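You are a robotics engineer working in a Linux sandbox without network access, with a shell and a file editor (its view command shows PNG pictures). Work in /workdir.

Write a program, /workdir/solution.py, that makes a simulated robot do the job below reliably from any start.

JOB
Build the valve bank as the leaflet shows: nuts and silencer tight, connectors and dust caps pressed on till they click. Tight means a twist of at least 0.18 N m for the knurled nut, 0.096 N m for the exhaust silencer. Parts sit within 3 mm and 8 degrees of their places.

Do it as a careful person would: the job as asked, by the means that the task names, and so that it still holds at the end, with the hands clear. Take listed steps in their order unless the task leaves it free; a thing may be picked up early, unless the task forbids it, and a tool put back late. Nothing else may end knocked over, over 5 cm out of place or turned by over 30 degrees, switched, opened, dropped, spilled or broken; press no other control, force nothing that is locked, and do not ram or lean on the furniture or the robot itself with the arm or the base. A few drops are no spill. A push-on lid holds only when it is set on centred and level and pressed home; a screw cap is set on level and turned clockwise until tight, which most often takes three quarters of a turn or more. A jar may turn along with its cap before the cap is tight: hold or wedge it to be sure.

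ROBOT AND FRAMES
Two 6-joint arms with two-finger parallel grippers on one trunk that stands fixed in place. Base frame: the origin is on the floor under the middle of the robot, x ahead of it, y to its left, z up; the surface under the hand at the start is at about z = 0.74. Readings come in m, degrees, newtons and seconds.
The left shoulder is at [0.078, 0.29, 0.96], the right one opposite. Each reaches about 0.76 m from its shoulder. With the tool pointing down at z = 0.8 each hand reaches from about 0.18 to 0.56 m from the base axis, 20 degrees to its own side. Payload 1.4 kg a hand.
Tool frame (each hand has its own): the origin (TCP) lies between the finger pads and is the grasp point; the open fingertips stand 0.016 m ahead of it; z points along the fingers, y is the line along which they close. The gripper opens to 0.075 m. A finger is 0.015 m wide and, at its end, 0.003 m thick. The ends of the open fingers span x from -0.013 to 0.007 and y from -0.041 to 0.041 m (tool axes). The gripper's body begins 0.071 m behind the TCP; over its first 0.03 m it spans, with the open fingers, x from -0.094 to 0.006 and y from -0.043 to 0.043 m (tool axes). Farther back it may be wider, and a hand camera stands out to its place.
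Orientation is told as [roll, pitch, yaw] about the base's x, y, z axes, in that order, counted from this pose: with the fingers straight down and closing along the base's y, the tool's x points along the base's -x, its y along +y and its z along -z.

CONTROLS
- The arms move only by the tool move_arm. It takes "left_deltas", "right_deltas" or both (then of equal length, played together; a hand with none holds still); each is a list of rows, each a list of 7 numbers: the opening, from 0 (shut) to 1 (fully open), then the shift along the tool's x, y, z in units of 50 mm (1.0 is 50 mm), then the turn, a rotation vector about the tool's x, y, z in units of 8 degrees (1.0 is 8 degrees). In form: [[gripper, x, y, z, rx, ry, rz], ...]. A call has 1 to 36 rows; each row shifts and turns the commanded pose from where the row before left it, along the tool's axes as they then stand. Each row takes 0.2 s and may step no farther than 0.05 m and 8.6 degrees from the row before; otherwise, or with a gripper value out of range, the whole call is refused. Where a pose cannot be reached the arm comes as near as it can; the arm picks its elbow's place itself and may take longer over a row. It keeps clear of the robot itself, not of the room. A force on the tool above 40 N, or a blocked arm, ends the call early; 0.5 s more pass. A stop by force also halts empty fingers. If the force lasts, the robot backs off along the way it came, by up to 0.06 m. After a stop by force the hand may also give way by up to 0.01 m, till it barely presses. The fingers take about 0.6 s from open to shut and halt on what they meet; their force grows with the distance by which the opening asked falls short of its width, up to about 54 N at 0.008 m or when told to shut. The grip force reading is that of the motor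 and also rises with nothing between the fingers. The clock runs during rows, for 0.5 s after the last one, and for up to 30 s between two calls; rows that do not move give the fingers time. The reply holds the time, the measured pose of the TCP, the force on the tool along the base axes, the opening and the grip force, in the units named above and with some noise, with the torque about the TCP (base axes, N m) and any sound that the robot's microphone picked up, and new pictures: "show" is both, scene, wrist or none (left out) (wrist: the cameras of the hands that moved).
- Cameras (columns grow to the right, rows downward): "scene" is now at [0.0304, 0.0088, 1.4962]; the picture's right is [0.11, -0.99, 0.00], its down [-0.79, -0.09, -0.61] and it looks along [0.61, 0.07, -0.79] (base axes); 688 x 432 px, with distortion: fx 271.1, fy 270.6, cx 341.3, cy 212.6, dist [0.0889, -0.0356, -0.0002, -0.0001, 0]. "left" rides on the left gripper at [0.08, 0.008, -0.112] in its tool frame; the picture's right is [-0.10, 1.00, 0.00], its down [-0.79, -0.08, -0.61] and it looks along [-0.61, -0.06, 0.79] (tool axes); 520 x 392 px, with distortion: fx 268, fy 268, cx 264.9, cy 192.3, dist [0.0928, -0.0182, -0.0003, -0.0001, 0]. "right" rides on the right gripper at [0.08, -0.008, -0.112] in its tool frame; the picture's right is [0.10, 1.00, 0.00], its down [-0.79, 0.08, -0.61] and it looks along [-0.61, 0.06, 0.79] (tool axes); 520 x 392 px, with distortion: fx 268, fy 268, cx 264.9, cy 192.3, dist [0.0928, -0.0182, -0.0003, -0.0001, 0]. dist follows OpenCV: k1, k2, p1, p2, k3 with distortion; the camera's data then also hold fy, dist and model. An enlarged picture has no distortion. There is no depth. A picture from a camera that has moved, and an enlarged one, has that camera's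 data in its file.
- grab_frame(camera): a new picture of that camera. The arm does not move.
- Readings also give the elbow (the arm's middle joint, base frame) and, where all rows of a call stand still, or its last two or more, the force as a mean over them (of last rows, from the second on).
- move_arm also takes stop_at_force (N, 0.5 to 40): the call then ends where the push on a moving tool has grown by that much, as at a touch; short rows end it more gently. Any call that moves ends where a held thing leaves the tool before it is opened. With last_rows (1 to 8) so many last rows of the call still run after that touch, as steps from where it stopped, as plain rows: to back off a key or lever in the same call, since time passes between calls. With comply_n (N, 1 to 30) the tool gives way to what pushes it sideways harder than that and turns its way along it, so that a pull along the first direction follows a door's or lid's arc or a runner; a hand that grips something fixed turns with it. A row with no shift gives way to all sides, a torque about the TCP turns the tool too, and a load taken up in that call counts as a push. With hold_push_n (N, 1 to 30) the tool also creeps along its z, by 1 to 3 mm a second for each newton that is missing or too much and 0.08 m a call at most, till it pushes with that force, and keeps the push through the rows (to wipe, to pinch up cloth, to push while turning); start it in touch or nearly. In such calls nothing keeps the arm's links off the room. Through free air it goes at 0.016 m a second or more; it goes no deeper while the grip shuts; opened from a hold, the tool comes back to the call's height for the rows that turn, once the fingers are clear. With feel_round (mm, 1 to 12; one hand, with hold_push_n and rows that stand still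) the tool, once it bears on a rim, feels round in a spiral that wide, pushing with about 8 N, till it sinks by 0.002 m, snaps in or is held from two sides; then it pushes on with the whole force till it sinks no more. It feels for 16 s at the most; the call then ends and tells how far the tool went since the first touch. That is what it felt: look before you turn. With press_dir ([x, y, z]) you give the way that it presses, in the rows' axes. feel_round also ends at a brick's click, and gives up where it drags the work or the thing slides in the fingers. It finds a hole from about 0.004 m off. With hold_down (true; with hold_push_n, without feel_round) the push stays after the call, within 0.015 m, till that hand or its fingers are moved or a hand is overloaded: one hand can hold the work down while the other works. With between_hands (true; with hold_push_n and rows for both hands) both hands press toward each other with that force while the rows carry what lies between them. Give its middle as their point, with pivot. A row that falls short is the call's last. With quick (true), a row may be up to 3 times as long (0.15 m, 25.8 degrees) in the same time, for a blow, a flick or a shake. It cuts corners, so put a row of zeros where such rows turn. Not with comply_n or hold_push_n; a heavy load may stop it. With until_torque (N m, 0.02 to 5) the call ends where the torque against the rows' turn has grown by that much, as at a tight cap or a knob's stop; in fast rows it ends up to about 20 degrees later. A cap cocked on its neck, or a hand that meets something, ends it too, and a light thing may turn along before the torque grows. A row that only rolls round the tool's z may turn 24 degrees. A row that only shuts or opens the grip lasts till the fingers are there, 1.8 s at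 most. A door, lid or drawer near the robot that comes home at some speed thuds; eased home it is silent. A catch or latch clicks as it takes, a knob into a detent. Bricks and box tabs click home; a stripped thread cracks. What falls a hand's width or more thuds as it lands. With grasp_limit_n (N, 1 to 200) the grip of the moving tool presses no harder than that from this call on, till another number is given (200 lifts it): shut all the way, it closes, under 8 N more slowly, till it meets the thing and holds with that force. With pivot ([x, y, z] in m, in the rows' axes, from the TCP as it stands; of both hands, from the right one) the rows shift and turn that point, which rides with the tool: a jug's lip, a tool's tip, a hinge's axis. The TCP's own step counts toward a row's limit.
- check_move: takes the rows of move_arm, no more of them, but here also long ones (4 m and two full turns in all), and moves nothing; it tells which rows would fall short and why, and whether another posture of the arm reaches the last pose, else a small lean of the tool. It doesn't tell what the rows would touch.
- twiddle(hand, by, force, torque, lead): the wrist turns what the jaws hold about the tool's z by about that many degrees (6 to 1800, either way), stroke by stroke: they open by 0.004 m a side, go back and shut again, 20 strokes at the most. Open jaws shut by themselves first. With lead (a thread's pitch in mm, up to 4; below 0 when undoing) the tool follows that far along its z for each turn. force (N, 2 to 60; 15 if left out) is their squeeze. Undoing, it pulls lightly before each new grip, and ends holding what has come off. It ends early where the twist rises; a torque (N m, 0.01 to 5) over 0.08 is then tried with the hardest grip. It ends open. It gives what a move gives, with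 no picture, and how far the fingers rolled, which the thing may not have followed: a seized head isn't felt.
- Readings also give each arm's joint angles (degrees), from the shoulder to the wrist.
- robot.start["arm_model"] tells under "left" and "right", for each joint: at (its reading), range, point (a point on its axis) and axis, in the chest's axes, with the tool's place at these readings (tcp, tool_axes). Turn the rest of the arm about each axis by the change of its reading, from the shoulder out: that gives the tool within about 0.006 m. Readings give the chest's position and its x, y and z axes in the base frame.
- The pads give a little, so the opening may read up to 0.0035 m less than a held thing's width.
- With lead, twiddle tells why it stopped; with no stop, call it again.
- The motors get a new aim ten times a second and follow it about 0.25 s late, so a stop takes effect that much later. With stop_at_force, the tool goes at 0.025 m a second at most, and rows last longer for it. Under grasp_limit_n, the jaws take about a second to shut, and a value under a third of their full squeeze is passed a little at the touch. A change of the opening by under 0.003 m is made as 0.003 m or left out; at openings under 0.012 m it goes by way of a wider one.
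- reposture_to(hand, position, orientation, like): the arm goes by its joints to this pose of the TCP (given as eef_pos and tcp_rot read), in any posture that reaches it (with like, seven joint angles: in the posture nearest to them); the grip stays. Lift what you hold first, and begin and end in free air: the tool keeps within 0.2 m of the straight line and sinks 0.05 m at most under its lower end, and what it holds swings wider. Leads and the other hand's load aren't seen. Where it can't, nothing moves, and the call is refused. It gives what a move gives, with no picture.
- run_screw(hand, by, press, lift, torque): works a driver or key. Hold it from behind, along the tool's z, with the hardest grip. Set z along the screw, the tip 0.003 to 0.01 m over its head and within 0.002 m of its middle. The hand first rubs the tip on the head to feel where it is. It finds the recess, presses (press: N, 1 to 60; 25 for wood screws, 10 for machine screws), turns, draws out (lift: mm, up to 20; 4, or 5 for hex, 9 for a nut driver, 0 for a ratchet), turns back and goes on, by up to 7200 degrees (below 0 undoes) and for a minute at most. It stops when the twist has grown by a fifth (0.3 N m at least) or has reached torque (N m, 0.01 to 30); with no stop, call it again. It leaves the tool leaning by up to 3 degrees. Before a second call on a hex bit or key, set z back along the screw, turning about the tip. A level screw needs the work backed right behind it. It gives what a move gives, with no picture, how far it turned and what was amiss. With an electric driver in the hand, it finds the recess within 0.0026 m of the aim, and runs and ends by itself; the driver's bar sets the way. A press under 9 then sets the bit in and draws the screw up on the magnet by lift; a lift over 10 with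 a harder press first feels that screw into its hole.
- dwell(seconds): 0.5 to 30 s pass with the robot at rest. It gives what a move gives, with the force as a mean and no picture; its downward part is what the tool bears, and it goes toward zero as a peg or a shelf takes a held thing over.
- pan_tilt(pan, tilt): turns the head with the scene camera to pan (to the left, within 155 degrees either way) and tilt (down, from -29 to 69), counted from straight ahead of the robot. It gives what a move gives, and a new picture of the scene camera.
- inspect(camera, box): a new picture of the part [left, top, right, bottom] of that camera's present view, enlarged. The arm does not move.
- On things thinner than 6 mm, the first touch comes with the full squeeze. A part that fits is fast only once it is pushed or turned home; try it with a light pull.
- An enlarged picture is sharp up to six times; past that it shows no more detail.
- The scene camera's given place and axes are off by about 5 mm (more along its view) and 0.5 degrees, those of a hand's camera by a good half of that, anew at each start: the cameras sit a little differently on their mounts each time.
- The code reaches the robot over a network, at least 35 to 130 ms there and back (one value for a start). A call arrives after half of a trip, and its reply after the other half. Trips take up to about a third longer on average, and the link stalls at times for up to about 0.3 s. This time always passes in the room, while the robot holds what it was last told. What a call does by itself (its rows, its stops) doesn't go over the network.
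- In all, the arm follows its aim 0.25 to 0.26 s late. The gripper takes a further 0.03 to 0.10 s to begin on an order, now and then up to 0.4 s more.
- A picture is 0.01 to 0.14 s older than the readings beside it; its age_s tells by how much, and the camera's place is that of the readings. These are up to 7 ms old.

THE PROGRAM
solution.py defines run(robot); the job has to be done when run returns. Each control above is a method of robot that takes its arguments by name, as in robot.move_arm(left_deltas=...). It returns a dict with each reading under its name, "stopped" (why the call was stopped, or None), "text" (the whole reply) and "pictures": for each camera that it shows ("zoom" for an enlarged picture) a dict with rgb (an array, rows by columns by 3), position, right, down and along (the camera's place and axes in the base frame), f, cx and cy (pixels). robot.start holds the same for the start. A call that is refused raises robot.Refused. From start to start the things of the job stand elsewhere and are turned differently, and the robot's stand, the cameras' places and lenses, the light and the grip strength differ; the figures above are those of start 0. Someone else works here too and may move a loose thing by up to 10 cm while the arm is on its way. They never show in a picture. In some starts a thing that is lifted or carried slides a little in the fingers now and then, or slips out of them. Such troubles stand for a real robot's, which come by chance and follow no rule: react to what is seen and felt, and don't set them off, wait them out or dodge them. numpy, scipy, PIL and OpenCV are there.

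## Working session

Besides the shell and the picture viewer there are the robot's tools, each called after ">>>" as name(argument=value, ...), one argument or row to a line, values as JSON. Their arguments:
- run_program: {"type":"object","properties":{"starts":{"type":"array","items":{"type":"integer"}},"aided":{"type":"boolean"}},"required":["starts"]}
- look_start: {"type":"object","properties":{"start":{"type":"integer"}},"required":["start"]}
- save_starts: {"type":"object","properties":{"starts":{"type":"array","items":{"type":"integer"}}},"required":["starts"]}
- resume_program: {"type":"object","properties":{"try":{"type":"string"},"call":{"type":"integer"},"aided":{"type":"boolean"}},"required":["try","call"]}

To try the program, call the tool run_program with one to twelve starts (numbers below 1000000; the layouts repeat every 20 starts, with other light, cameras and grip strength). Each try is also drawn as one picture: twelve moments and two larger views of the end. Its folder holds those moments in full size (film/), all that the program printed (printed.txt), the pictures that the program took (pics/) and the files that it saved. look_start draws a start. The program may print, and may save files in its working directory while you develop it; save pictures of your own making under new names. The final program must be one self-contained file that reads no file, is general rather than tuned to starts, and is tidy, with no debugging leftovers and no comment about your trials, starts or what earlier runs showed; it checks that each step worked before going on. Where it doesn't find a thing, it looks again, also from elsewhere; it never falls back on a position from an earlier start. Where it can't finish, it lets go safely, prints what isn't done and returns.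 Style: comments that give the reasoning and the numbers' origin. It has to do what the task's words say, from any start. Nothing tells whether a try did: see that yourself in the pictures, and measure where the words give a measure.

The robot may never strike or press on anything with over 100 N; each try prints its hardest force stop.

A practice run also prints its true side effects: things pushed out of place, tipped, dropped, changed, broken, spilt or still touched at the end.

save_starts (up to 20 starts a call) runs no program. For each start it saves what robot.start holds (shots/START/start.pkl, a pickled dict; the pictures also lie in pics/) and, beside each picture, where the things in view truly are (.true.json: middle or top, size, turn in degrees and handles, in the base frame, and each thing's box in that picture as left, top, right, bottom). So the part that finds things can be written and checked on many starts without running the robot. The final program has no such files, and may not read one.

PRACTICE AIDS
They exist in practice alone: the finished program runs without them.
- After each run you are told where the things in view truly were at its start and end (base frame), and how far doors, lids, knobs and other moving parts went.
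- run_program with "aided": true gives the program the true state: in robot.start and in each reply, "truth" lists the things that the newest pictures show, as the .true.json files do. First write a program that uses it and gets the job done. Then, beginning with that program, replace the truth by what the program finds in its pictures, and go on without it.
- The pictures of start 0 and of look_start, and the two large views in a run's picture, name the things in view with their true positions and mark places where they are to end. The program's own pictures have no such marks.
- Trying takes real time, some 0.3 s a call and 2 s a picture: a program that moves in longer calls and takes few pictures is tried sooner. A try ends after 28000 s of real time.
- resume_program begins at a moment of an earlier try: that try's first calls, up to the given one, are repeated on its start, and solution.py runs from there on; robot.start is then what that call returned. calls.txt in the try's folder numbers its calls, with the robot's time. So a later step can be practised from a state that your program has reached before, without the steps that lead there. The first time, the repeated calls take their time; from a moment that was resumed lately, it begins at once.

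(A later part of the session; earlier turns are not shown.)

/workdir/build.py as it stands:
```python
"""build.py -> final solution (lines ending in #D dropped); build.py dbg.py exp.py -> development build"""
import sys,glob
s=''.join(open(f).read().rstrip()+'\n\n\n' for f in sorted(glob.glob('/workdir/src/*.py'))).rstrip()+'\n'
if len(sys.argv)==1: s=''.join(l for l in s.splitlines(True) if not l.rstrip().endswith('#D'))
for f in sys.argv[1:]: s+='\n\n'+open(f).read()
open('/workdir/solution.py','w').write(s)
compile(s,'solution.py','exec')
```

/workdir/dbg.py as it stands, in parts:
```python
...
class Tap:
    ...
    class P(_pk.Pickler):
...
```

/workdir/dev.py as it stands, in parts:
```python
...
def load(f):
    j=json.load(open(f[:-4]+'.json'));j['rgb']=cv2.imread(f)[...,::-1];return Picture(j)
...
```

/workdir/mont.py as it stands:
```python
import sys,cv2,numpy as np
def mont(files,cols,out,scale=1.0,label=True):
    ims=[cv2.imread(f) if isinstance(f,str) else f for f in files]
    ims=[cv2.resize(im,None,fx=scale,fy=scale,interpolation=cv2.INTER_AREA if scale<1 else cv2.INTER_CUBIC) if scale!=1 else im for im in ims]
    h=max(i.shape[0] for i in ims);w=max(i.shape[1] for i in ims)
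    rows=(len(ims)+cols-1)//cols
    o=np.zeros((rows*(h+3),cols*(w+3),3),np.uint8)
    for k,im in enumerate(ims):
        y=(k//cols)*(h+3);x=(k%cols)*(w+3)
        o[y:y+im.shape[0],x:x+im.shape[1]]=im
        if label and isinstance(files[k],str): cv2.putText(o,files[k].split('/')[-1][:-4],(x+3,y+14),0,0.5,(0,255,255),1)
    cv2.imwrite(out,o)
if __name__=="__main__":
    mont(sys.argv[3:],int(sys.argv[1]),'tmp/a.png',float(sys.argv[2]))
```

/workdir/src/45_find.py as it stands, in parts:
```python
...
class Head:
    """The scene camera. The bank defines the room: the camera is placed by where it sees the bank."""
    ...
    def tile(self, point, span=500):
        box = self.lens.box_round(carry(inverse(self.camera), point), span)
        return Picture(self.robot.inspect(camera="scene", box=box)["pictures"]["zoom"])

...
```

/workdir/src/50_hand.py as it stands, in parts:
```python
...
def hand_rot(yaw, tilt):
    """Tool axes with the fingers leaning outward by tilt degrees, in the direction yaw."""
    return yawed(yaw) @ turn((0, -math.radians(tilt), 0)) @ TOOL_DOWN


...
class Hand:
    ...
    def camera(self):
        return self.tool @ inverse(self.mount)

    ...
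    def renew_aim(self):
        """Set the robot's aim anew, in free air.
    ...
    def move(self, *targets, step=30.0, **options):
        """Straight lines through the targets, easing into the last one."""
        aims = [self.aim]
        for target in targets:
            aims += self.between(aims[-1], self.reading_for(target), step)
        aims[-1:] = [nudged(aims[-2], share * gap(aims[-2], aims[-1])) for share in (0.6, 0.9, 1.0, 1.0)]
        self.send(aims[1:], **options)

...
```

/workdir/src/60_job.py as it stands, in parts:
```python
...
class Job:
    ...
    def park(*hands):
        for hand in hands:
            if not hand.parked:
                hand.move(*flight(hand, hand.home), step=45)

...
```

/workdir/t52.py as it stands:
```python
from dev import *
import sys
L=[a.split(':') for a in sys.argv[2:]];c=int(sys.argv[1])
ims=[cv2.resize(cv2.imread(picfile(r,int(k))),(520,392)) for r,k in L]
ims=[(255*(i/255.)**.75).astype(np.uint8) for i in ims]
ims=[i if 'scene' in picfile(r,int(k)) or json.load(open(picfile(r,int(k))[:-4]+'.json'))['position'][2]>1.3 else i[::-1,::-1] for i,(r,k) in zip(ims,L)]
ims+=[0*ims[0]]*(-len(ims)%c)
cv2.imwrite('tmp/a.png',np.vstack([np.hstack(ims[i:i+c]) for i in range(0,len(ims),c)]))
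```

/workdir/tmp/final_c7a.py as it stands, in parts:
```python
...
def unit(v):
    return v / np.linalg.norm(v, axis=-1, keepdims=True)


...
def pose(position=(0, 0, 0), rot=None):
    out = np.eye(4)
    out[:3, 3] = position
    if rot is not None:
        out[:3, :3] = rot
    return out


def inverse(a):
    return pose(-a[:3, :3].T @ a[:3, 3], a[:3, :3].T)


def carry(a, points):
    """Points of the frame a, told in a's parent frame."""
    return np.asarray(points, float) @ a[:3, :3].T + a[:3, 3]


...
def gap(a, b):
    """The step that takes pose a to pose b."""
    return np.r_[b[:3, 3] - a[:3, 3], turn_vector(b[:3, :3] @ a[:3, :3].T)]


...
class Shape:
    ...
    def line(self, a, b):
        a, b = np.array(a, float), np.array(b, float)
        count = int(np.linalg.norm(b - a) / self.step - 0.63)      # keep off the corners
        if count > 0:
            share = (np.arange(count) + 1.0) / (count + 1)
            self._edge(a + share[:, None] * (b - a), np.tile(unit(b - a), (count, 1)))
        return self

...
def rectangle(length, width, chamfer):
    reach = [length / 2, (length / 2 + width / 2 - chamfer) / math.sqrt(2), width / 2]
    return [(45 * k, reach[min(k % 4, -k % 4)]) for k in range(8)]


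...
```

>>> run_program(
  starts=[122,125,126,127,128,129],
)

```text
start 122: the program ran to its end; ended at 2063 s after 1507 calls; force stops 0; side effects: none; picture: runs/027_start122/film.png
truly, at the start (base frame, m): steel spacer middle [0.442, 0.372, 0.752], turned -98.0 degrees; seal ring middle [0.502, 0.364, 0.752], turned -98.0 degrees; solenoid coil middle [0.593, 0.351, 0.77], turned -98.0 degrees; steel spacer middle [0.432, 0.301, 0.752], turned -98.0 degrees; seal ring middle [0.492, 0.292, 0.752], turned -98.0 degrees; solenoid coil middle [0.583, 0.28, 0.77], turned -98.0 degrees; steel spacer middle [0.422, 0.23, 0.752], turned -98.0 degrees; seal ring middle [0.482, 0.221, 0.752], turned -98.0 degrees; solenoid coil middle [0.573, 0.208, 0.77], turned -98.0 degrees; knurled nut middle [0.52, -0.246, 0.754], turned -77.0 degrees; valve connector middle [0.585, -0.231, 0.763], turned -77.0 degrees; dust cap middle [0.462, -0.26, 0.755], turned -77.0 degrees; knurled nut middle [0.537, -0.316, 0.754], turned -77.0 degrees; valve connector middle [0.602, -0.301, 0.763], turned -77.0 degrees; dust cap middle [0.479, -0.33, 0.755], turned -77.0 degrees; knurled nut middle [0.553, -0.386, 0.754], turned -77.0 degrees
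truly, at the end (base frame, m): steel spacer middle [0.495, -0.082, 0.782], turned -115.0 degrees; seal ring middle [0.495, -0.082, 0.833], turned -127.0 degrees; solenoid coil middle [0.512, 0.061, 0.809], turned -93.0 degrees; steel spacer middle [0.495, -0.01, 0.782], turned -101.0 degrees; seal ring middle [0.495, -0.01, 0.833], turned -100.0 degrees; solenoid coil middle [0.512, -0.01, 0.809], turned -91.0 degrees; steel spacer middle [0.495, 0.062, 0.782], turned -149.0 degrees; seal ring middle [0.495, 0.062, 0.833], turned -95.0 degrees; solenoid coil middle [0.512, -0.082, 0.809], turned -91.0 degrees; knurled nut middle [0.495, 0.062, 0.843], turned -52.0 degrees; valve connector middle [0.539, 0.06, 0.832], turned -93.0 degrees; dust cap middle [0.458, 0.062, 0.79], turned -86.0 degrees; knurled nut middle [0.495, -0.01, 0.843], turned -38.0 degrees; valve connector middle [0.538, -0.01, 0.832], turned -90.0 degrees; dust cap middle [0.458, -0.082, 0.79], turned -44.0 degrees; knurled nut middle [0.495, -0.082, 0.843], turned -27.0 degrees
middle dust cap: the dust cap is not where it was
undone []

start 125: the program ran to its end; ended at 2093 s after 1518 calls; force stops 0; side effects: none; picture: runs/027_start125/film.png
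truly, at the start (base frame, m): steel spacer middle [0.346, 0.306, 0.752], turned -59.0 degrees; seal ring middle [0.397, 0.336, 0.752], turned -59.0 degrees; solenoid coil middle [0.476, 0.384, 0.77], turned -59.0 degrees; steel spacer middle [0.383, 0.244, 0.752], turned -59.0 degrees; seal ring middle [0.435, 0.275, 0.752], turned -59.0 degrees; solenoid coil middle [0.513, 0.322, 0.77], turned -59.0 degrees; steel spacer middle [0.42, 0.182, 0.752], turned -59.0 degrees; seal ring middle [0.472, 0.213, 0.752], turned -59.0 degrees; solenoid coil middle [0.551, 0.261, 0.77], turned -59.0 degrees; knurled nut middle [0.488, -0.311, 0.754], turned -74.0 degrees; valve connector middle [0.552, -0.293, 0.763], turned -74.0 degrees; dust cap middle [0.43, -0.328, 0.755], turned -74.0 degrees; knurled nut middle [0.508, -0.381, 0.754], turned -74.0 degrees; valve connector middle [0.572, -0.362, 0.763], turned -74.0 degrees; dust cap middle [0.451, -0.398, 0.755], turned -74.0 degrees; knurled nut middle [0.529, -0.45, 0.754], turned -74.0 degrees
truly, at the end (base frame, m): steel spacer middle [0.495, 0.062, 0.782], turned -127.0 degrees; solenoid coil middle [0.512, 0.062, 0.809], turned -91.0 degrees; steel spacer middle [0.495, -0.01, 0.782], turned -49.0 degrees; seal ring middle [0.495, -0.01, 0.833], turned -61.0 degrees; solenoid coil middle [0.512, -0.01, 0.809], turned -90.0 degrees; steel spacer middle [0.495, -0.082, 0.782], turned -38.0 degrees; seal ring middle [0.495, -0.082, 0.833], turned -60.0 degrees; solenoid coil middle [0.511, -0.082, 0.809], turned -90.0 degrees; knurled nut middle [0.495, 0.062, 0.843], turned -36.0 degrees; valve connector middle [0.538, 0.062, 0.832], turned -91.0 degrees; dust cap middle [0.458, 0.062, 0.79], turned -73.0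 degrees; knurled nut middle [0.495, -0.01, 0.843], turned -24.0 degrees; valve connector middle [0.538, -0.01, 0.832], turned -91.0 degrees; dust cap middle [0.458, -0.01, 0.79], turned -63.0 degrees; knurled nut middle [0.495, -0.082, 0.843], turned -13.0 degrees; valve connector middle [0.538, -0.082, 0.832], turned -90.0 degrees
silencer: stopped in row 6 (right hand): the arm was blocked (hand on something outside); the commanded pose is now the measured one
undone []

start 126: the program ran to its end; ended at 2314 s after 1506 calls; force stops 0; side effects: bank nut0 on the floor; picture: runs/027_start126/film.png
truly, at the start (base frame, m): steel spacer middle [0.36, 0.408, 0.752], turned -104.0 degrees; seal ring middle [0.418, 0.394, 0.752], turned -104.0 degrees; solenoid coil middle [0.508, 0.372, 0.77], turned -104.0 degrees; steel spacer middle [0.343, 0.338, 0.752], turned -104.0 degrees; seal ring middle [0.401, 0.324, 0.752], turned -104.0 degrees; solenoid coil middle [0.491, 0.302, 0.77], turned -104.0 degrees; steel spacer middle [0.326, 0.268, 0.752], turned -104.0 degrees; seal ring middle [0.384, 0.254, 0.752], turned -104.0 degrees; solenoid coil middle [0.474, 0.232, 0.77], turned -104.0 degrees; knurled nut middle [0.518, -0.29, 0.754], turned -103.0 degrees; valve connector middle [0.582, -0.305, 0.763], turned -103.0 degrees; dust cap middle [0.459, -0.277, 0.755], turned -103.0 degrees; knurled nut middle [0.502, -0.36, 0.754], turned -103.0 degrees; valve connector middle [0.567, -0.375, 0.763], turned -103.0 degrees; dust cap middle [0.443, -0.347, 0.755], turned -103.0 degrees; knurled nut middle [0.486, -0.431, 0.754], turned -103.0 degrees
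truly, at the end (base frame, m): steel spacer middle [0.495, 0.062, 0.782], turned -113.0 degrees; seal ring middle [0.495, -0.082, 0.833], turned -113.0 degrees; solenoid coil middle [0.512, 0.062, 0.809], turned -91.0 degrees; steel spacer middle [0.495, -0.01, 0.782], turned -143.0 degrees; seal ring middle [0.495, -0.01, 0.833], turned 180.0 degrees; solenoid coil middle [0.512, -0.01, 0.809], turned -91.0 degrees; steel spacer middle [0.495, -0.082, 0.783], turned -67.0 degrees; seal ring middle [0.495, 0.062, 0.833], turned -96.0 degrees; solenoid coil middle [0.512, -0.082, 0.809], turned -90.0 degrees; knurled nut middle [-0.114, -0.309, 0.013], turned 0.0 degrees; valve connector middle [0.582, -0.305, 0.763], turned -103.0 degrees; dust cap middle [0.458, -0.082, 0.79], turned -102.0 degrees; knurled nut middle [0.495, -0.01, 0.843], turned -54.0 degrees; valve connector middle [0.538, -0.01, 0.832], turned -91.0 degrees; dust cap middle [0.458, -0.01, 0.79], turned -94.0 degrees; knurled nut middle [0.495, 0.062, 0.843], turned -42.0 degrees
left spacer: stopped in row 4 (left hand): the held thing left the tool; the commanded pose is now the measured one
middle spacer: stopped in row 4 (left hand): the held thing left the tool; the commanded pose is now the measured one
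right nut: stopped in row 9 (right hand): the held thing left the tool; the commanded pose is now the measured one
right nut: no nut is found
right nut: no nut is found
right nut: no nut is found
right nut: no nut is found
right nut: no nut is found
right nut: the nut can't be gripped where it lies
right nut: no nut is found
undone ['right nut', 'right connector']

start 127: the program ran to its end; ended at 2104 s after 1503 calls; force stops 0; side effects: none; picture: runs/027_start127/film.png
truly, at the start (base frame, m): steel spacer middle [0.401, 0.324, 0.752], turned -77.0 degrees; seal ring middle [0.46, 0.337, 0.752], turned -77.0 degrees; solenoid coil middle [0.549, 0.358, 0.77], turned -77.0 degrees; steel spacer middle [0.417, 0.254, 0.752], turned -77.0 degrees; seal ring middle [0.476, 0.267, 0.752], turned -77.0 degrees; solenoid coil middle [0.565, 0.288, 0.77], turned -77.0 degrees; steel spacer middle [0.434, 0.183, 0.752], turned -77.0 degrees; seal ring middle [0.492, 0.197, 0.752], turned -77.0 degrees; solenoid coil middle [0.582, 0.218, 0.77], turned -77.0 degrees; knurled nut middle [0.476, -0.308, 0.754], turned -66.0 degrees; dust cap middle [0.421, -0.332, 0.755], turned -66.0 degrees; knurled nut middle [0.505, -0.374, 0.754], turned -66.0 degrees; valve connector middle [0.566, -0.347, 0.763], turned -66.0 degrees; dust cap middle [0.45, -0.398, 0.755], turned -66.0 degrees; knurled nut middle [0.534, -0.44, 0.754], turned -66.0 degrees; valve connector middle [0.595, -0.413, 0.763], turned -66.0 degrees
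truly, at the end (base frame, m): steel spacer middle [0.495, 0.062, 0.782], turned -137.0 degrees; seal ring middle [0.495, 0.062, 0.833], turned -88.0 degrees; solenoid coil middle [0.512, 0.062, 0.809], turned -91.0 degrees; steel spacer middle [0.495, -0.01, 0.782], turned -68.0 degrees; seal ring middle [0.495, -0.01, 0.833], turned -96.0 degrees; solenoid coil middle [0.512, -0.01, 0.809], turned -91.0 degrees; steel spacer middle [0.495, -0.082, 0.782], turned -55.0 degrees; seal ring middle [0.495, -0.082, 0.833], turned -68.0 degrees; solenoid coil middle [0.512, -0.082, 0.809], turned -90.0 degrees; knurled nut middle [0.495, 0.062, 0.843], turned -27.0 degrees; valve connector middle [0.538, 0.062, 0.832], turned -90.0 degrees; dust cap middle [0.458, 0.062, 0.79], turned -66.0 degrees; knurled nut middle [0.495, -0.01, 0.843], turned -15.0 degrees; valve connector middle [0.538, -0.01, 0.832], turned -91.0 degrees; dust cap middle [0.458, -0.082, 0.79], turned -66.0 degrees; knurled nut middle [0.495, -0.082, 0.843], turned -8.0 degrees
middle dust cap: the dust cap is not where it was
undone []

start 128: the program ran to its end; ended at 2129 s after 1482 calls; force stops 0; side effects: none; picture: runs/027_start128/film.png
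truly, at the start (base frame, m): steel spacer middle [0.32, 0.319, 0.752], turned -71.0 degrees; seal ring middle [0.377, 0.338, 0.752], turned -71.0 degrees; solenoid coil middle [0.464, 0.367, 0.77], turned -71.0 degrees; steel spacer middle [0.343, 0.251, 0.752], turned -71.0 degrees; seal ring middle [0.4, 0.27, 0.752], turned -71.0 degrees; solenoid coil middle [0.487, 0.299, 0.77], turned -71.0 degrees; steel spacer middle [0.366, 0.183, 0.752], turned -71.0 degrees; seal ring middle [0.423, 0.202, 0.752], turned -71.0 degrees; solenoid coil middle [0.51, 0.231, 0.77], turned -71.0 degrees; knurled nut middle [0.454, -0.286, 0.754], turned -115.0 degrees; valve connector middle [0.514, -0.315, 0.763], turned -115.0 degrees; dust cap middle [0.399, -0.26, 0.755], turned -115.0 degrees; knurled nut middle [0.423, -0.351, 0.754], turned -115.0 degrees; valve connector middle [0.483, -0.38, 0.763], turned -115.0 degrees; dust cap middle [0.369, -0.325, 0.755], turned -115.0 degrees; knurled nut middle [0.392, -0.416, 0.754], turned -115.0 degrees
truly, at the end (base frame, m): steel spacer middle [0.495, 0.062, 0.782], turned -125.0 degrees; seal ring middle [0.495, 0.062, 0.833], turned -83.0 degrees; solenoid coil middle [0.512, 0.062, 0.809], turned -92.0 degrees; steel spacer middle [0.495, -0.01, 0.782], turned -69.0 degrees; seal ring middle [0.495, -0.01, 0.833], turned -80.0 degrees; solenoid coil middle [0.512, -0.01, 0.809], turned -91.0 degrees; steel spacer middle [0.495, -0.082, 0.782], turned -56.0 degrees; seal ring middle [0.495, -0.082, 0.833], turned -53.0 degrees; solenoid coil middle [0.511, -0.082, 0.809], turned -91.0 degrees; knurled nut middle [0.495, -0.082, 0.843], turned -75.0 degrees; valve connector middle [0.538, -0.082, 0.832], turned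 -90.0 degrees; dust cap middle [0.458, 0.062, 0.79], turned -96.0 degrees; knurled nut middle [0.495, -0.01, 0.843], turned -69.0 degrees; valve connector middle [0.538, -0.011, 0.832], turned -91.0 degrees; dust cap middle [0.458, -0.01, 0.79], turned -65.0 degrees; knurled nut middle [0.495, 0.062, 0.843], turned -58.0 degrees
left dust cap: the dust cap is not where it was
left coil: stopped in row 5 (left hand): the held thing left the tool; the commanded pose is now the measured one
undone []

start 129: the program ran to its end; ended at 2043 s after 1421 calls; force stops 0; side effects: none; picture: runs/027_start129/film.png
truly, at the start (base frame, m): steel spacer middle [0.323, 0.287, 0.752], turned -60.0 degrees; seal ring middle [0.374, 0.317, 0.752], turned -60.0 degrees; solenoid coil middle [0.454, 0.363, 0.77], turned -60.0 degrees; steel spacer middle [0.359, 0.225, 0.752], turned -60.0 degrees; seal ring middle [0.411, 0.255, 0.752], turned -60.0 degrees; solenoid coil middle [0.49, 0.301, 0.77], turned -60.0 degrees; steel spacer middle [0.395, 0.162, 0.752], turned -60.0 degrees; seal ring middle [0.447, 0.192, 0.752], turned -60.0 degrees; solenoid coil middle [0.526, 0.239, 0.77], turned -60.0 degrees; knurled nut middle [0.466, -0.251, 0.754], turned -105.0 degrees; valve connector middle [0.53, -0.268, 0.763], turned -105.0 degrees; dust cap middle [0.408, -0.235, 0.755], turned -105.0 degrees; knurled nut middle [0.447, -0.32, 0.754], turned -105.0 degrees; valve connector middle [0.511, -0.338, 0.763], turned -105.0 degrees; dust cap middle [0.389, -0.305, 0.755], turned -105.0 degrees; knurled nut middle [0.428, -0.39, 0.754], turned -105.0 degrees
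truly, at the end (base frame, m): steel spacer middle [0.495, 0.062, 0.782], turned -124.0 degrees; seal ring middle [0.495, 0.062, 0.833], turned -64.0 degrees; solenoid coil middle [0.512, 0.062, 0.809], turned -91.0 degrees; steel spacer middle [0.495, -0.01, 0.782], turned -52.0 degrees; seal ring middle [0.495, -0.01, 0.833], turned -53.0 degrees; solenoid coil middle [0.512, -0.01, 0.809], turned -90.0 degrees; steel spacer middle [0.495, -0.082, 0.782], turned -39.0 degrees; seal ring middle [0.495, -0.082, 0.833], turned -52.0 degrees; solenoid coil middle [0.512, -0.082, 0.809], turned -91.0 degrees; knurled nut middle [0.495, -0.082, 0.843], turned -75.0 degrees; valve connector middle [0.538, -0.082, 0.832], turned -91.0 degrees; dust cap middle [0.458, -0.082, 0.79], turned -116.0 degrees; knurled nut middle [0.495, -0.01, 0.843], turned -67.0 degrees; valve connector middle [0.538, -0.01, 0.832], turned -90.0 degrees; dust cap middle [0.458, -0.01, 0.79], turned -106.0 degrees; knurled nut middle [0.495, 0.062, 0.843], turned -58.0 degrees
undone []
```

```bash
cd /workdir; n=$(grep -n "==== right nut" runs/027_start126/log.txt | cut -d: -f1); sed -n "$n,+48p" runs/027_start126/log.txt | cut -c1-210; echo; n=$(grep -n "MISHAP" runs/027_start125/log.txt | head -1| cut -d: -f1); sed -n "$((n-22)),+34p" runs/027_start125/log.txt | cut -c1-190
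```

```text
==== right nut [1246] 1808.3
choose 7.6 right [ 525. -292.] tilt 15 yaw -0
  renew [-1.3  -0.14 -4.51 -0.18  0.53 -0.24] [-0.6  -0.74 -2.51 -0.18  0.23 -0.14]
  part p253 0.83 448 [-0.34 -1.95 -0.06 -0.03  0.03 -0.  ]
  part p254 0.86 455 [-0.2  -0.42 -0.03 -0.05 -0.03 -0.  ]
  settle [-0.59 -0.55 -0.71]
  load p255 0.95 337 [ 0.48  0.64  1.59 -0.24 -0.22  0.  ] w 24.6
   [1257] stopped in row 9 (right hand): the held thing left the tool; the commanded pose is now the measured one
MISHAP [1257] right nut stopped in row 9 (right hand): the held thing left the tool; the commanded pose is now the measured one
   [1260] heard: thud, thud
  renew [ 0.06 -0.03  0.02 -0.01 -0.    0.01] [ 0.06 -0.03  0.02 -0.01 -0.    0.01]
  bank p256 True 0.65 3188 [-0.28 -0.07  0.29  0.02 -0.03 -0.02]
  fitted p257 right nut 0.42 344 [  0.9   -1.31 -12.55] slide 3.1 lean 3.1 yaw 30.0
survey p263 [500.71 -11.93 778.  ] 4 holder [ 637. -390.] 77;
  examine p264 nut [ 525.11 -291.97  745.  ] 0.62 89 [ 581.76 -320.24  757.62] up [ 0.01 -1.   -0.09] yaw 45
  examine p265 nut [ 525.11 -291.97  745.  ] 0.55 66 [ 567.46 -308.44  758.98] up [-0.   -1.    0.01] yaw -110
  examine p266 nut [ 525.11 -291.97  745.  ] 0.56 285 [ 523.34 -254.39  757.5 ] up [-0.   -1.   -0.07] yaw -12
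  examine p267 nut [ 509.52 -362.36  745.  ] 0.63 155 [ 547.66 -377.19  756.46] up [-0.06 -0.8   0.6 ] yaw -98
  examine p268 nut [ 509.52 -362.36  745.  ] 0.52 64 [ 561.83 -379.87  761.76] up [ 0.   -1.   -0.04] yaw -9
  examine p269 nut [ 509.52 -362.36  745.  ] 0.0 0 [ 563.16 -379.43  745.  ] up [0. 0. 1.] yaw 0
MISHAP [1283] right nut no nut is found
  renew [ 0.95 -0.79  3.58  0.07 -0.16  0.02] [ 0.95 -0.79  3.48  0.07 -0.16  0.02]
survey p275 [500.71 -11.93 778.  ] 4 holder [ 636. -390.] 76;
  examine p276 nut [ 525.11 -291.97  745.  ] 0.6 87 [ 579.3  -316.16  755.74] up [-0.   -1.    0.04] yaw 51
  examine p277 nut [ 525.11 -291.97  745.  ] 0.74 42 [ 581.53 -304.2   762.48] up [ 0.04 -0.98 -0.19] yaw 17
  examine p278 nut [ 525.11 -291.97  745.  ] 0.57 291 [ 534.42 -242.58  757.16] up [-0.   -1.    0.07] yaw 168
  examine p279 nut [ 509.52 -362.36  745.  ] 0.63 158 [ 548.04 -373.74  756.39] up [-0.02 -0.8   0.6 ] yaw -101
  examine p280 nut [ 509.52 -362.36  745.  ] 0.57 67 [ 563.18 -381.13  757.61] up [-0.   -1.    0.05] yaw 77
  examine p281 nut [ 509.52 -362.36  745.  ] 0.46 85 [ 557.63 -386.91  762.92] up [ 0.01 -1.    0.05] yaw -11
MISHAP [1306] right nut no nut is found
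  renew [ 1.34 -0.44  5.41  0.   -0.46 -0.06] [ 1.24 -0.54  5.51  0.   -0.46 -0.06]
survey p287 [500.71 -11.93 778.  ] 4 holder [ 637. -390.] 77;
  examine p288 nut [ 525.11 -291.97  745.  ] 0.76 45 [ 569.5  -310.11  759.46] up [ 0.01 -1.    0.07] yaw -100
  examine p289 nut [ 525.11 -291.97  745.  ] 0.58 66 [ 568.74 -308.8   759.37] up [-0.   -1.    0.01] yaw -116
  examine p290 nut [ 525.11 -291.97  745.  ] 0.58 281 [ 521.69 -253.81  757.31] up [-0.   -1.   -0.08] yaw -12
  examine p291 nut [ 509.52 -362.36  745.  ] 0.58 116 [ 562.52 -378.89  758.06] up [ 0.06 -0.8  -0.6 ] yaw 74
  examine p292 nut [ 509.52 -362.36  745.  ] 0.53 36 [ 565.94 -396.57  758.33] up [-0.   -1.   -0.01] yaw 21
  examine p293 nut [ 509.52 -362.36  745.  ] 0.53 86 [ 557.   -386.51  763.35] up [-0.01 -1.   -0.06] yaw -14
MISHAP [1329] right nut no nut is found
  renew [ 0.15 -0.15  4.49 -0.08 -0.48 -0.06] [-0.05 -0.25  3.69 -0.05 -0.35 -0.07]
survey p299 [500.71 -11.93 778.  ] 4 holder [ 637. -390.] -13;
  examine p300 nut [ 525.11 -291.97  745.  ] 0.7 69 [ 581.29 -314.37  757.92] up [-0.   -0.98 -0.18] yaw 63
  examine p301 nut [ 525.11 -291.97  745.  ] 0.67 43 [ 581.12 -305.26  762.31] up [ 0.02 -1.   -0.07] yaw 11
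  examine p302 nut [ 525.11 -291.97  745.  ] 0.62 208 [ 518.6  -239.61  757.1 ] up [ 0.01 -1.    0.08] yaw 167
  examine p303 nut [ 509.52 -362.36  745.  ] 0.54 112 [ 562.75 -378.61  758.04] up [ 0.06 -0.8  -0.59] yaw 74
  examine p304 nut [ 509.52 -362.36  745.  ] 0.56 71 [ 563.03 -381.44  757.65] up [-0.   -1.    0.01] yaw 78
  examine p305 nut [ 509.52 -362.36  745.  ] 0.5 34 [ 551.01 -373.49  758.66] up [-0.02 -0.99  0.17] yaw -110
MISHAP [1352] right nut no nut is found
  renew [ 0.24 -0.85  4.71 -0.   -0.46 -0.06] [ 0.24 -0.85  4.61 -0.06 -0.38 -0.07]

  renew [-0.14  0.95 -1.06 -0.01  0.13  0.26] [-0.34  0.85 -1.16 -0.01  0.13  0.16]
  bank p56 True 0.77 831 [ 0.32  0.27 -0.47 -0.03 -0.09 -0.11]
  fitted p57 silencer 0.9 447 [0.45 0.29 0.46] slide -1.1 lean 0.9 yaw 60.5
  settle [-0.55  0.23 -0.34]
     106 [ 0.31 -0.01  0.35] raw 0.03 twist -0.04 [1.9 0.6 2.8] w 17.4 False
     91 [-0.09  0.24  0.38] raw 0.02 twist -0.05 [2.8 1.1 2.1] w 17.3 False
     76 [-0.34  0.43  0.35] raw 0.09 twist 0.02 [-1.7 -0.7  1.4] w 17.3 False
     61 [-0.45  0.52  0.4 ] raw 0.02 twist -0.05 [1.9 1.1 1.6] w 17.3 False
  renew [-0.02  0.52 -0.33 -0.01  0.14  0.26] [-0.12  0.32 -0.43 -0.05  0.23  0.28]
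  bank p58 True 0.81 828 [ 0.06 -0.27  0.26 -0.04  0.   -0.01]
  fitted p59 silencer 0.92 447 [-0.09 -0.06 -0.17] slide 0.0 lean 0.9 yaw 60.4
  settle [-0.18  0.57 -1.21]
     106 [0.73 0.38 0.24] raw 0.06 twist -0.01 [2.1 1.  2.8] w 17.3 False
     91 [0.68 0.57 0.44] raw 0.07 twist -0.00 [2.9 0.9 3. ] w 17.3 False
     76 [0.19 0.69 0.72] raw 0.11 twist 0.04 [7.5 2.2 0.8] w 17.3 False
     61 [0.58 0.61 0.25] raw 0.18 twist 0.11 [1.7 0.2 0.8] w 17.4 False
  renew [-0.03  0.18 -1.55 -0.05  0.23  0.29] [-0.43  0.58 -0.85 -0.05  0.23  0.29]
  bank p60 True 0.82 830 [-0.14 -0.43  0.1  -0.07 -0.01  0.02]
  fitted p61 silencer 0.93 447 [-0.14 -0.09 -0.22] slide -0.2 lean 1.1 yaw 62.3
  settle [-0.08  0.69 -1.36]
     108 [ 0.27  0.92 -0.17] raw 0.28 twist 0.21 [ 1.8 -0.2  2.2] w 18.7 False
   [283] stops so far: 1 | stopped in row 6 (right hand): the arm was blocked (hand on something outside); the commanded pose is now the measured one
MISHAP [283] silencer stopped in row 6 (right hand): the arm was blocked (hand on something outside); the commanded pose is now the measured one
   [284] stops so far: 1
   [285] stops so far: 1
   [286] stops so far: 1
   [287] stops so far: 1
  renew [ 0.37  0.38  5.3   0.12 -0.45  1.61] [ 0.87 -0.02  3.6   0.12 -0.44  0.31]
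   [288] stops so far: 1
  bank p62 True 0.75 888 [1.72 2.33 0.82 0.21 0.03 0.48]
  fitted p63 silencer 0.95 449 [-0.05  0.94 -0.06] slide 0.2 lean 0.5 yaw -0.2
   [291] stops so far: 1
   [292] stops so far: 1
  settle [-0.4   0.06 -0.01]
   [293] stops so far: 1
```

```bash
cd /workdir; cat t25.py | head -20; python3 - <<'E'
import pickle,numpy as np
np.set_printoptions(suppress=True,precision=2,linewidth=180)
def recs(f):
    h=open(f,'rb');o=[]
    while 1:
        try:o.append(pickle.load(h))
        except EOFError:return o
R=recs('/workdir/runs/027_start125/calls.pkl')
for n,name,k,r in R[277:287]:
    if name!='move_arm':print(n,name);continue
    rows=np.array(k['right_deltas']);print(n,len(rows),'open',rows[0,0]*75,'sum',rows[:,1:].sum(0)*[50,50,50,8,8,8],'|',np.array(r['right_eef_pos'])*1000,r['right_tcp_rot'],r['right_grip_width'],r['right_contact_force'],r['right_ft_torque'],r['right_joint angles'])
    if n==283: print(rows[:,1:]*[50,50,50,8,8,8])
R=recs('/workdir/runs/027_start126/calls.pkl')
for n,name,k,r in R[1253:1261]:
    if name!='move_arm':print(n,name);continue
    rows=np.array(k['right_deltas']);print(n,len(rows),'open',rows[0,0]*75,'|',np.array(r['right_eef_pos'])*1000,r['right_tcp_rot'],r['right_grip_width'],r['clock'],r.get('heard'))
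    if n==1257: print(rows[:,1:]*[50,50,50,8,8,8])
E
ls runs/027_start126 runs/027_start126/film
```

```text
from dev import *
def recs(run):
    f=open(rundir(run)+'/calls.pkl','rb');L=[]
    while True:
        try:L.append(pickle.load(f))
        except EOFError:return L
if __name__=='__main__':
  for run,ns in (('021_start103',(1395,1500,1540,367,366)),('021_start101',(1342,))):
    for n,name,k,r in recs(run):
        s='left' if n<400 else 'right'
        if n in ns and s+'_joint angles' in r: print(run,n,r[s+'_joint angles'],r[s+'_eef_pos'],r[s+'_grip_width'],r.get('heard'))
  ims=[cv2.imread(picfile('021_start103',k)) for k in (90,97)]+[cv2.imread(picfile('021_start101',k)) for k in (258,260)]
  ims=[cv2.resize(i,(520,392))[::-1,::-1] for i in ims]
  cv2.imwrite('tmp/a.png',np.vstack([np.hstack(ims[:2]),np.hstack(ims[2:])]))
278 inspect
279 2 open 0.0 sum [0. 0. 0. 0. 0. 0.] | [ 470.6 -135.5  798.9] [1.1, -15.7, 116.5] 0.0175 [-3.2, -2.0, 1.0] [0.03, -0.12, 0.03] [21.5, 47.6, 0.0, 77.9, 57.1, 74.5, -95.5]
280 3 open 0.0 sum [ 0.72  3.49  4.74  3.29 -0.05 14.9 ] | [ 470.6 -135.3  798.6] [1.3, -15.8, 103.1] 0.0187 [1.8, -0.2, 2.2] [-0.03, -0.01, 0.28] [21.4, 46.6, 0.0, 79.8, 52.7, 74.2, -81.7]
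281 2 open 0.0 sum [-2.33 -3.63 -5.03  0.22 -0.41 -2.07] | [ 470.6 -135.   798.8] [1.3, -15.8, 103.5] 0.0187 [0.0, 0.0, 0.2] [-0.02, 0.07, 0.07] [21.4, 46.6, 0.0, 79.8, 52.8, 74.1, -82.2]
282 2 open 29.700000000000003 sum [0. 0. 0. 0. 0. 0.] | [ 469.6 -135.2  799. ] [1.5, -15.8, 103.3] 0.0295 [1.4, 0.2, 1.6] [0.03, -0.05, 0.05] [21.4, 46.5, 0.0, 79.8, 52.9, 74.1, -82.0]
283 6 open 32.25 sum [-0.61 -0.2   0.93  4.33 -0.08 16.11] | [ 464.1 -134.6  799.2] [1.0, -14.9, 98.7] 0.0327 [0.8, 0.1, 0.3] [0.01, 0.01, 0.04] [22.1, 44.7, 0.0, 83.1, 49.6, 75.3, -76.4]
[[-0.26 -0.07  0.8   1.22  0.05  4.7 ]
 [-0.19 -0.07  0.06  1.55 -0.07  5.71]
 [-0.1  -0.04  0.04  0.93 -0.04  3.42]
 [-0.05 -0.02  0.02  0.47 -0.02  1.71]
 [-0.02 -0.01  0.01  0.16 -0.01  0.57]
 [ 0.    0.    0.    0.    0.    0.  ]]
284 2 open 32.25 sum [0. 0. 0. 0. 0. 0.] | [ 464.1 -134.4  799. ] [1.0, -14.9, 97.9] 0.0325 [-1.0, -0.3, -0.6] [-0.03, -0.11, 0.14] [22.1, 44.7, 0.0, 83.1, 49.4, 75.3, -75.5]
285 7 open 32.25 sum [ -7.89   0.69 -28.97   0.23  -0.03   0.83] | [ 463.3 -135.3  824.2] [1.6, -14.8, 95.8] 0.0325 [-1.9, -0.4, -3.9] [0.07, -0.05, 0.0] [22.1, 42.7, 0.0, 80.6, 54.2, 75.3, -73.7]
286 7 open 32.25 sum [-14.01   2.62 -57.45  -0.08   0.08   2.14] | [ 462.3 -136.2  883.1] [2.1, -14.7, 93.9] 0.0325 [6.2, 1.9, -1.1] [0.05, -0.03, 0.04] [22.0, 39.3, 0.0, 72.5, 65.6, 75.4, -71.9]
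287 reposture_to
1254 2 open 0.0 | [ 519.6 -292.2  771. ] [0.1, -19.5, -0.5] 0.0246 1820.9 None
1255 6 open 0.0 | [ 516.5 -291.6  791.2] [0.1, -18.7, -0.5] 0.0246 1822.7 None
1256 inspect
1257 14 open 0.0 | [ 500.6 -124.3  894.6] [0.5, -19.5, 22.2] 0.0 1826.3 None
[[ -9.76   0.15 -31.41   0.     0.26  -0.  ]
 [ -9.61   0.15 -31.45   0.     0.26  -0.  ]
 [ -9.47   0.15 -31.5    0.     0.26  -0.  ]
 [  3.08  31.36  -1.07  -1.47  -0.08  -4.08]
 [  0.84  31.52  -0.26  -1.47  -0.08  -4.08]
 [ -1.41  31.49   0.55  -1.47  -0.08  -4.08]
 [ -3.64  31.29   1.36  -1.47  -0.08  -4.08]
 [ -5.86  30.9    2.16  -1.47  -0.08  -4.08]
 [ -8.04  30.34   2.96  -1.47  -0.08  -4.08]
 [-10.17  29.61   3.74  -1.47  -0.08  -4.08]
 [  2.01  -0.03   5.7    0.     0.     0.  ]
 [  1.01  -0.02   2.85   0.     0.     0.  ]
 [  0.34  -0.01   0.95   0.     0.     0.  ]
 [  0.     0.     0.     0.     0.     0.  ]]
1258 2 open 0.0 | [ 500.4 -123.8  894.6] [0.4, -19.5, 22.3] 0.0 1827.4 None
1259 2 open 11.0 | [ 500.3 -123.9  894.8] [0.4, -19.5, 22.3] 0.011 1828.6 None
1260 4 open 11.0 | [ 500.2 -123.8  894.8] [0.4, -19.5, 22.3] 0.011 1830.0 thud, thud
1261 reposture_to
runs/027_start126:
aims.pkl
calls.pkl
calls.txt
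ck_ex127.pkl
ck_ex136.pkl
ck_ex264.pkl
ck_ex265.pkl
ck_ex266.pkl
ck_ex267.pkl
ck_ex268.pkl
ck_ex269.pkl
ck_ex276.pkl
ck_ex277.pkl
ck_ex278.pkl
ck_ex279.pkl
ck_ex280.pkl
ck_ex281.pkl
ck_ex288.pkl
ck_ex289.pkl
ck_ex290.pkl
ck_ex291.pkl
ck_ex292.pkl
ck_ex293.pkl
ck_ex300.pkl
ck_ex301.pkl
ck_ex302.pkl
ck_ex303.pkl
ck_ex304.pkl
ck_ex305.pkl
ck_ex312.pkl
ck_ex313.pkl
ck_ex314.pkl
ck_ex315.pkl
ck_ex316.pkl
ck_ex317.pkl
ck_ex324.pkl
ck_ex325.pkl
ck_ex326.pkl
ck_ex327.pkl
ck_ex334.pkl
ck_ex335.pkl
ck_ex336.pkl
ck_ex337.pkl
ck_ex338.pkl
ck_ex339.pkl
ck_left_coil.pkl
ck_left_coil_in.pkl
ck_left_connector.pkl
ck_left_connector_in.pkl
ck_left_dust_cap.pkl
ck_left_dust_cap_in.pkl
ck_left_nut.pkl
ck_left_nut_in.pkl
ck_left_seal_ring.pkl
ck_left_seal_ring_in.pkl
ck_left_spacer.pkl
ck_left_spacer_in.pkl
ck_middle_coil.pkl
ck_middle_coil_in.pkl
ck_middle_connector.pkl
ck_middle_connector_in.pkl
ck_middle_dust_cap.pkl
ck_middle_dust_cap_in.pkl
ck_middle_nut.pkl
ck_middle_nut_in.pkl
ck_middle_seal_ring.pkl
ck_middle_seal_ring_in.pkl
ck_middle_spacer.pkl
ck_middle_spacer_in.pkl
ck_mishap1257.pkl
ck_mishap1283.pkl
ck_mishap1306.pkl
ck_mishap1329.pkl
ck_mishap1352.pkl
ck_mishap1376.pkl
ck_mishap1395.pkl
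ck_mishap1418.pkl
ck_mishap435.pkl
ck_mishap507.pkl
ck_right_coil.pkl
ck_right_coil_in.pkl
ck_right_dust_cap.pkl
ck_right_dust_cap_in.pkl
ck_right_nut.pkl
ck_right_seal_ring.pkl
ck_right_seal_ring_in.pkl
ck_right_spacer.pkl
ck_right_spacer_in.pkl
ck_silencer.pkl
ck_silencer_in.pkl
cks.txt
film
film.png
log.txt
pics
printed.txt
solution.py

runs/027_start126/film:
00_0s.png
01_48s.png
02_124s.png
03_196s.png
04_372s.png
05_574s.png
06_790s.png
07_973s.png
08_1330s.png
09_1643s.png
10_2138s.png
11_2314s.png
```

```bash
cd /workdir; grep -H "MISHAP.*left the tool\|MISHAP.*left the fingers" runs/02[1-7]*/log.txt | sed 's/runs\///; s/\/log.txt:MISHAP//; s/: the held.*//' | cut -c1-100; ls -d runs/02[1-7]* | wc -l; python3 t52.py 3 027_start125:60 027_start125:61 027_start125:62
```

```text
021_start103 [367] middle spacer stopped in row 5 (left hand)
022_start105 [32] silencer stopped in row 4 (right hand)
022_start106 [128] silencer stopped in row 14 (right hand)
022_start107 [135] silencer stopped in row 13 (right hand)
022_start107 [364] right spacer stopped in row 5 (left hand)
022_start108 [1210] right nut stopped in row 3 (right hand)
023_start112 [61] silencer stopped in row 6 (right hand)
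024_start114 [1021] left nut stopped in row 1 (right hand)
027_start126 [435] left spacer stopped in row 4 (left hand)
027_start126 [507] middle spacer stopped in row 4 (left hand)
027_start126 [1257] right nut stopped in row 9 (right hand)
027_start128 [542] left coil stopped in row 5 (left hand)
27
```

View /workdir/tmp/a.png

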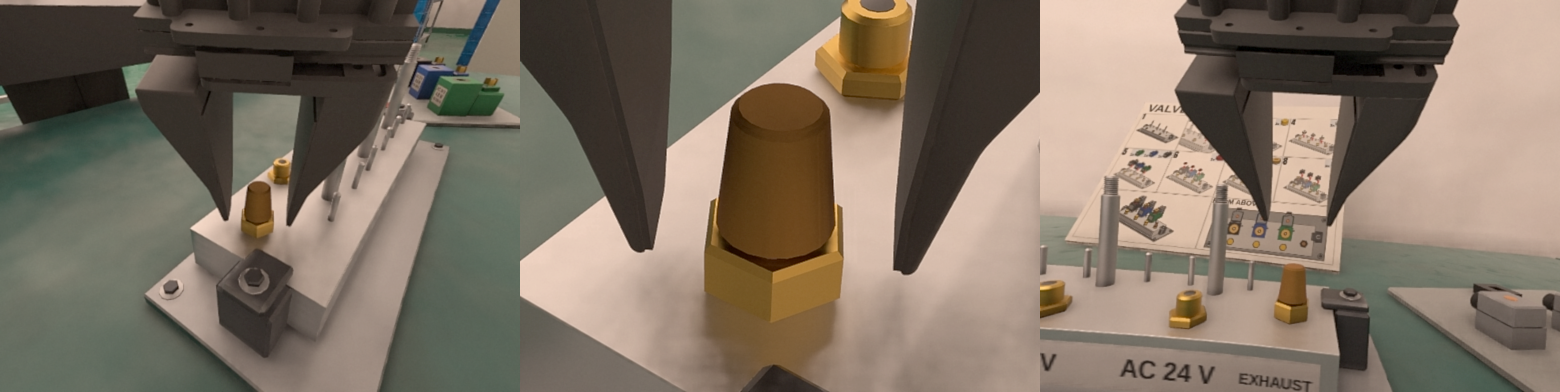

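```bash
cd /workdir; ls runs/027_start125/film; python3 - <<'E'
import cv2,glob
fs=sorted(glob.glob('/workdir/runs/027_start125/film/*.png'))
print(cv2.imread(fs[2]).shape)
import numpy as np
ims=[cv2.imread(f) for f in fs[1:5]]
cv2.imwrite('/workdir/tmp/a.png',np.vstack([np.hstack(ims[:2]),np.hstack(ims[2:])]))
E
```

```text
00_0s.png
01_41s.png
02_118s.png
03_189s.png
04_290s.png
05_546s.png
06_681s.png
07_931s.png
08_1152s.png
09_1420s.png
10_1935s.png
11_2093s.png
(400, 640, 3)
```

View /workdir/tmp/a.png

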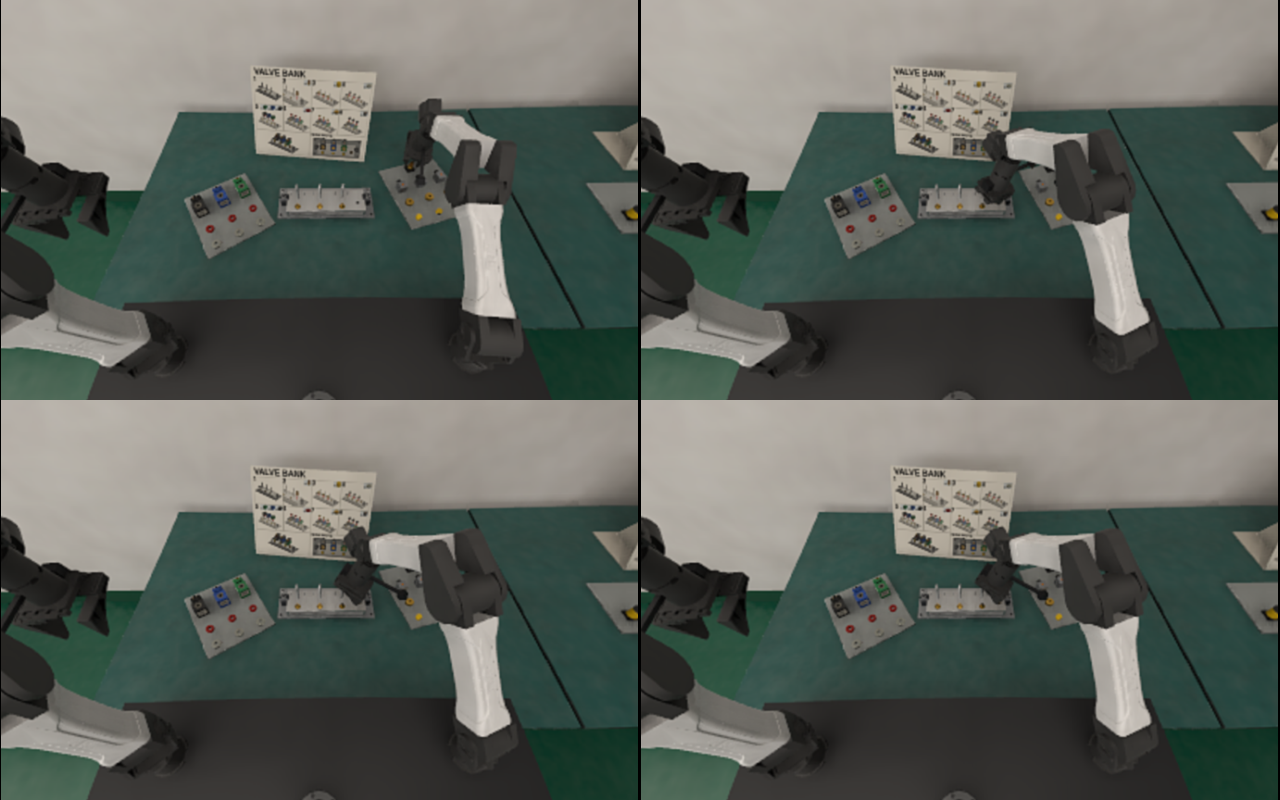

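```bash
cd /workdir; cat > exp14.py <<'E'
def run(robot):
    robot=Tap(robot);job=Job(robot);job.park(*job.hands);hand=job.hands[0];out=[]
    hand.opening=32
    head=Head(robot,10.0,48.0)
    eye=head.camera[:3,3]
    for place,yaw,tilt in (((380,120,1080),-90,15),((380,120,1080),-90,60),((380,160,1100),-90,85)):
        try:
            T=pose(place,hand_rot(yaw,tilt))
            if tilt>50:
                d=unit(np.array(place)-eye);z=unit(T[:3,2]-d*(d@T[:3,2]));y=d*np.sign(d@T[:3,1]);T=pose(place,np.c_[np.cross(y,z),y,z])
            hand.move(pose((380,160,1050),hand_rot(-30,15)));
            hand.aim=T;hand.renew_aim();hand.aim=hand.read
            p=head.tile(carry(hand.tool,(-30,0,-30)),260)
            out.append((p.rgb,p.focal,p.centre,p.camera,hand.tool,hand.width));print(gap(T,hand.tool).round(1))
        except Exception as e: print(e)
    _pk.dump(out,open('fing.pkl','wb'))
E
python3 build.py dbg.py exp14.py
```

```text
(no output)
```

>>> run_program(
  starts=[2],
  aided=true,
)

```text
start 2: the program ran to its end; ended at 9 s after 10 calls; force stops 0; side effects: none; picture: runs/028_start2/film.png
truly, at the start (base frame, m): steel spacer middle [0.442, 0.372, 0.752], turned -98.0 degrees; seal ring middle [0.502, 0.364, 0.752], turned -98.0 degrees; solenoid coil middle [0.593, 0.351, 0.77], turned -98.0 degrees; steel spacer middle [0.432, 0.301, 0.752], turned -98.0 degrees; seal ring middle [0.492, 0.292, 0.752], turned -98.0 degrees; solenoid coil middle [0.583, 0.28, 0.77], turned -98.0 degrees; steel spacer middle [0.422, 0.23, 0.752], turned -98.0 degrees; seal ring middle [0.482, 0.221, 0.752], turned -98.0 degrees; solenoid coil middle [0.573, 0.208, 0.77], turned -98.0 degrees; knurled nut middle [0.52, -0.246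, 0.754], turned -77.0 degrees; valve connector middle [0.585, -0.231, 0.763], turned -77.0 degrees; dust cap middle [0.462, -0.26, 0.755], turned -77.0 degrees; knurled nut middle [0.537, -0.316, 0.754], turned -77.0 degrees; valve connector middle [0.602, -0.301, 0.763], turned -77.0 degrees; dust cap middle [0.479, -0.33, 0.755], turned -77.0 degrees; knurled nut middle [0.553, -0.386, 0.754], turned -77.0 degrees
truly, at the end (base frame, m): steel spacer middle [0.442, 0.372, 0.752], turned -98.0 degrees; seal ring middle [0.502, 0.364, 0.752], turned -98.0 degrees; solenoid coil middle [0.593, 0.351, 0.77], turned -98.0 degrees; steel spacer middle [0.432, 0.301, 0.752], turned -98.0 degrees; seal ring middle [0.492, 0.292, 0.752], turned -98.0 degrees; solenoid coil middle [0.583, 0.28, 0.77], turned -98.0 degrees; steel spacer middle [0.422, 0.23, 0.752], turned -98.0 degrees; seal ring middle [0.482, 0.221, 0.752], turned -98.0 degrees; solenoid coil middle [0.573, 0.208, 0.77], turned -98.0 degrees; knurled nut middle [0.52, -0.246, 0.754], turned -77.0 degrees; valve connector middle [0.585, -0.231, 0.763], turned -77.0 degrees; dust cap middle [0.462, -0.26, 0.755], turned -77.0 degrees; knurled nut middle [0.537, -0.316, 0.754], turned -77.0 degrees; valve connector middle [0.602, -0.301, 0.763], turned -77.0 degrees; dust cap middle [0.479, -0.33, 0.755], turned -77.0 degrees; knurled nut middle [0.553, -0.386, 0.754], turned -77.0 degrees
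[ -0.7  41.  -29.5  -0.    0.    1.1]
[ -0.3  40.  -29.2   1.1  -0.2   0.4]
[ 1.9 -1.1  0.   0.   0.  -0. ]
```

```bash
cd /workdir; cat > t61.py <<'E'
from dev import *
D=pickle.load(open('runs/028_start2/fing.pkl','rb'))
rgb,f,c,cam,tool,w=D[2]
# resample onto the tool's x-z plane at y of the nearer finger
at=inverse(cam)@tool;eye=inverse(at)[:3,3];print(eye,w)
S=5;xs=np.arange(-120,40,1/S);zs=np.arange(-110,30,1/S)
X,Z=np.meshgrid(xs,zs);P=carry(at,np.c_[X.ravel(),np.full(X.size,np.sign(eye[1])*(w/2+5)),Z.ravel()])
px=(P[:,:2]/P[:,2:]*f+c).reshape(*X.shape,2).astype(np.float32)
im=cv2.remap(((rgb[...,::-1]/255.)**.5*255).astype(np.uint8),px,None,cv2.INTER_CUBIC)
def p(x,z): return (int((x+120)*S),int((z+110)*S))
for x in range(-120,40,20): cv2.putText(im,str(x),p(x,28),0,.4,(0,255,255));cv2.line(im,p(x,20),p(x,24),(0,255,255))
for z in range(-100,30,20): cv2.putText(im,str(z),p(-119,z),0,.4,(0,255,255));cv2.line(im,p(-112,z),p(-108,z),(0,255,255))
sec=[(16, 5.5, 4), (12.8, 7, -7), (0.75, 7, -17.5), (-13, 7, -27), (-62, 7, -60)]
cv2.polylines(im,[np.array([p(a,z) for z,a,b in sec]+[p(b,z) for z,a,b in sec[::-1]])],True,(0,255,0),1)
cv2.rectangle(im,p(-97,-59),p(7,-100),(0,255,0),1)
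cv2.imwrite('tmp/a.png',im)
E
python3 t61.py
```

```text
[   3.35 -551.1    -3.83] 32.099999999999994
```

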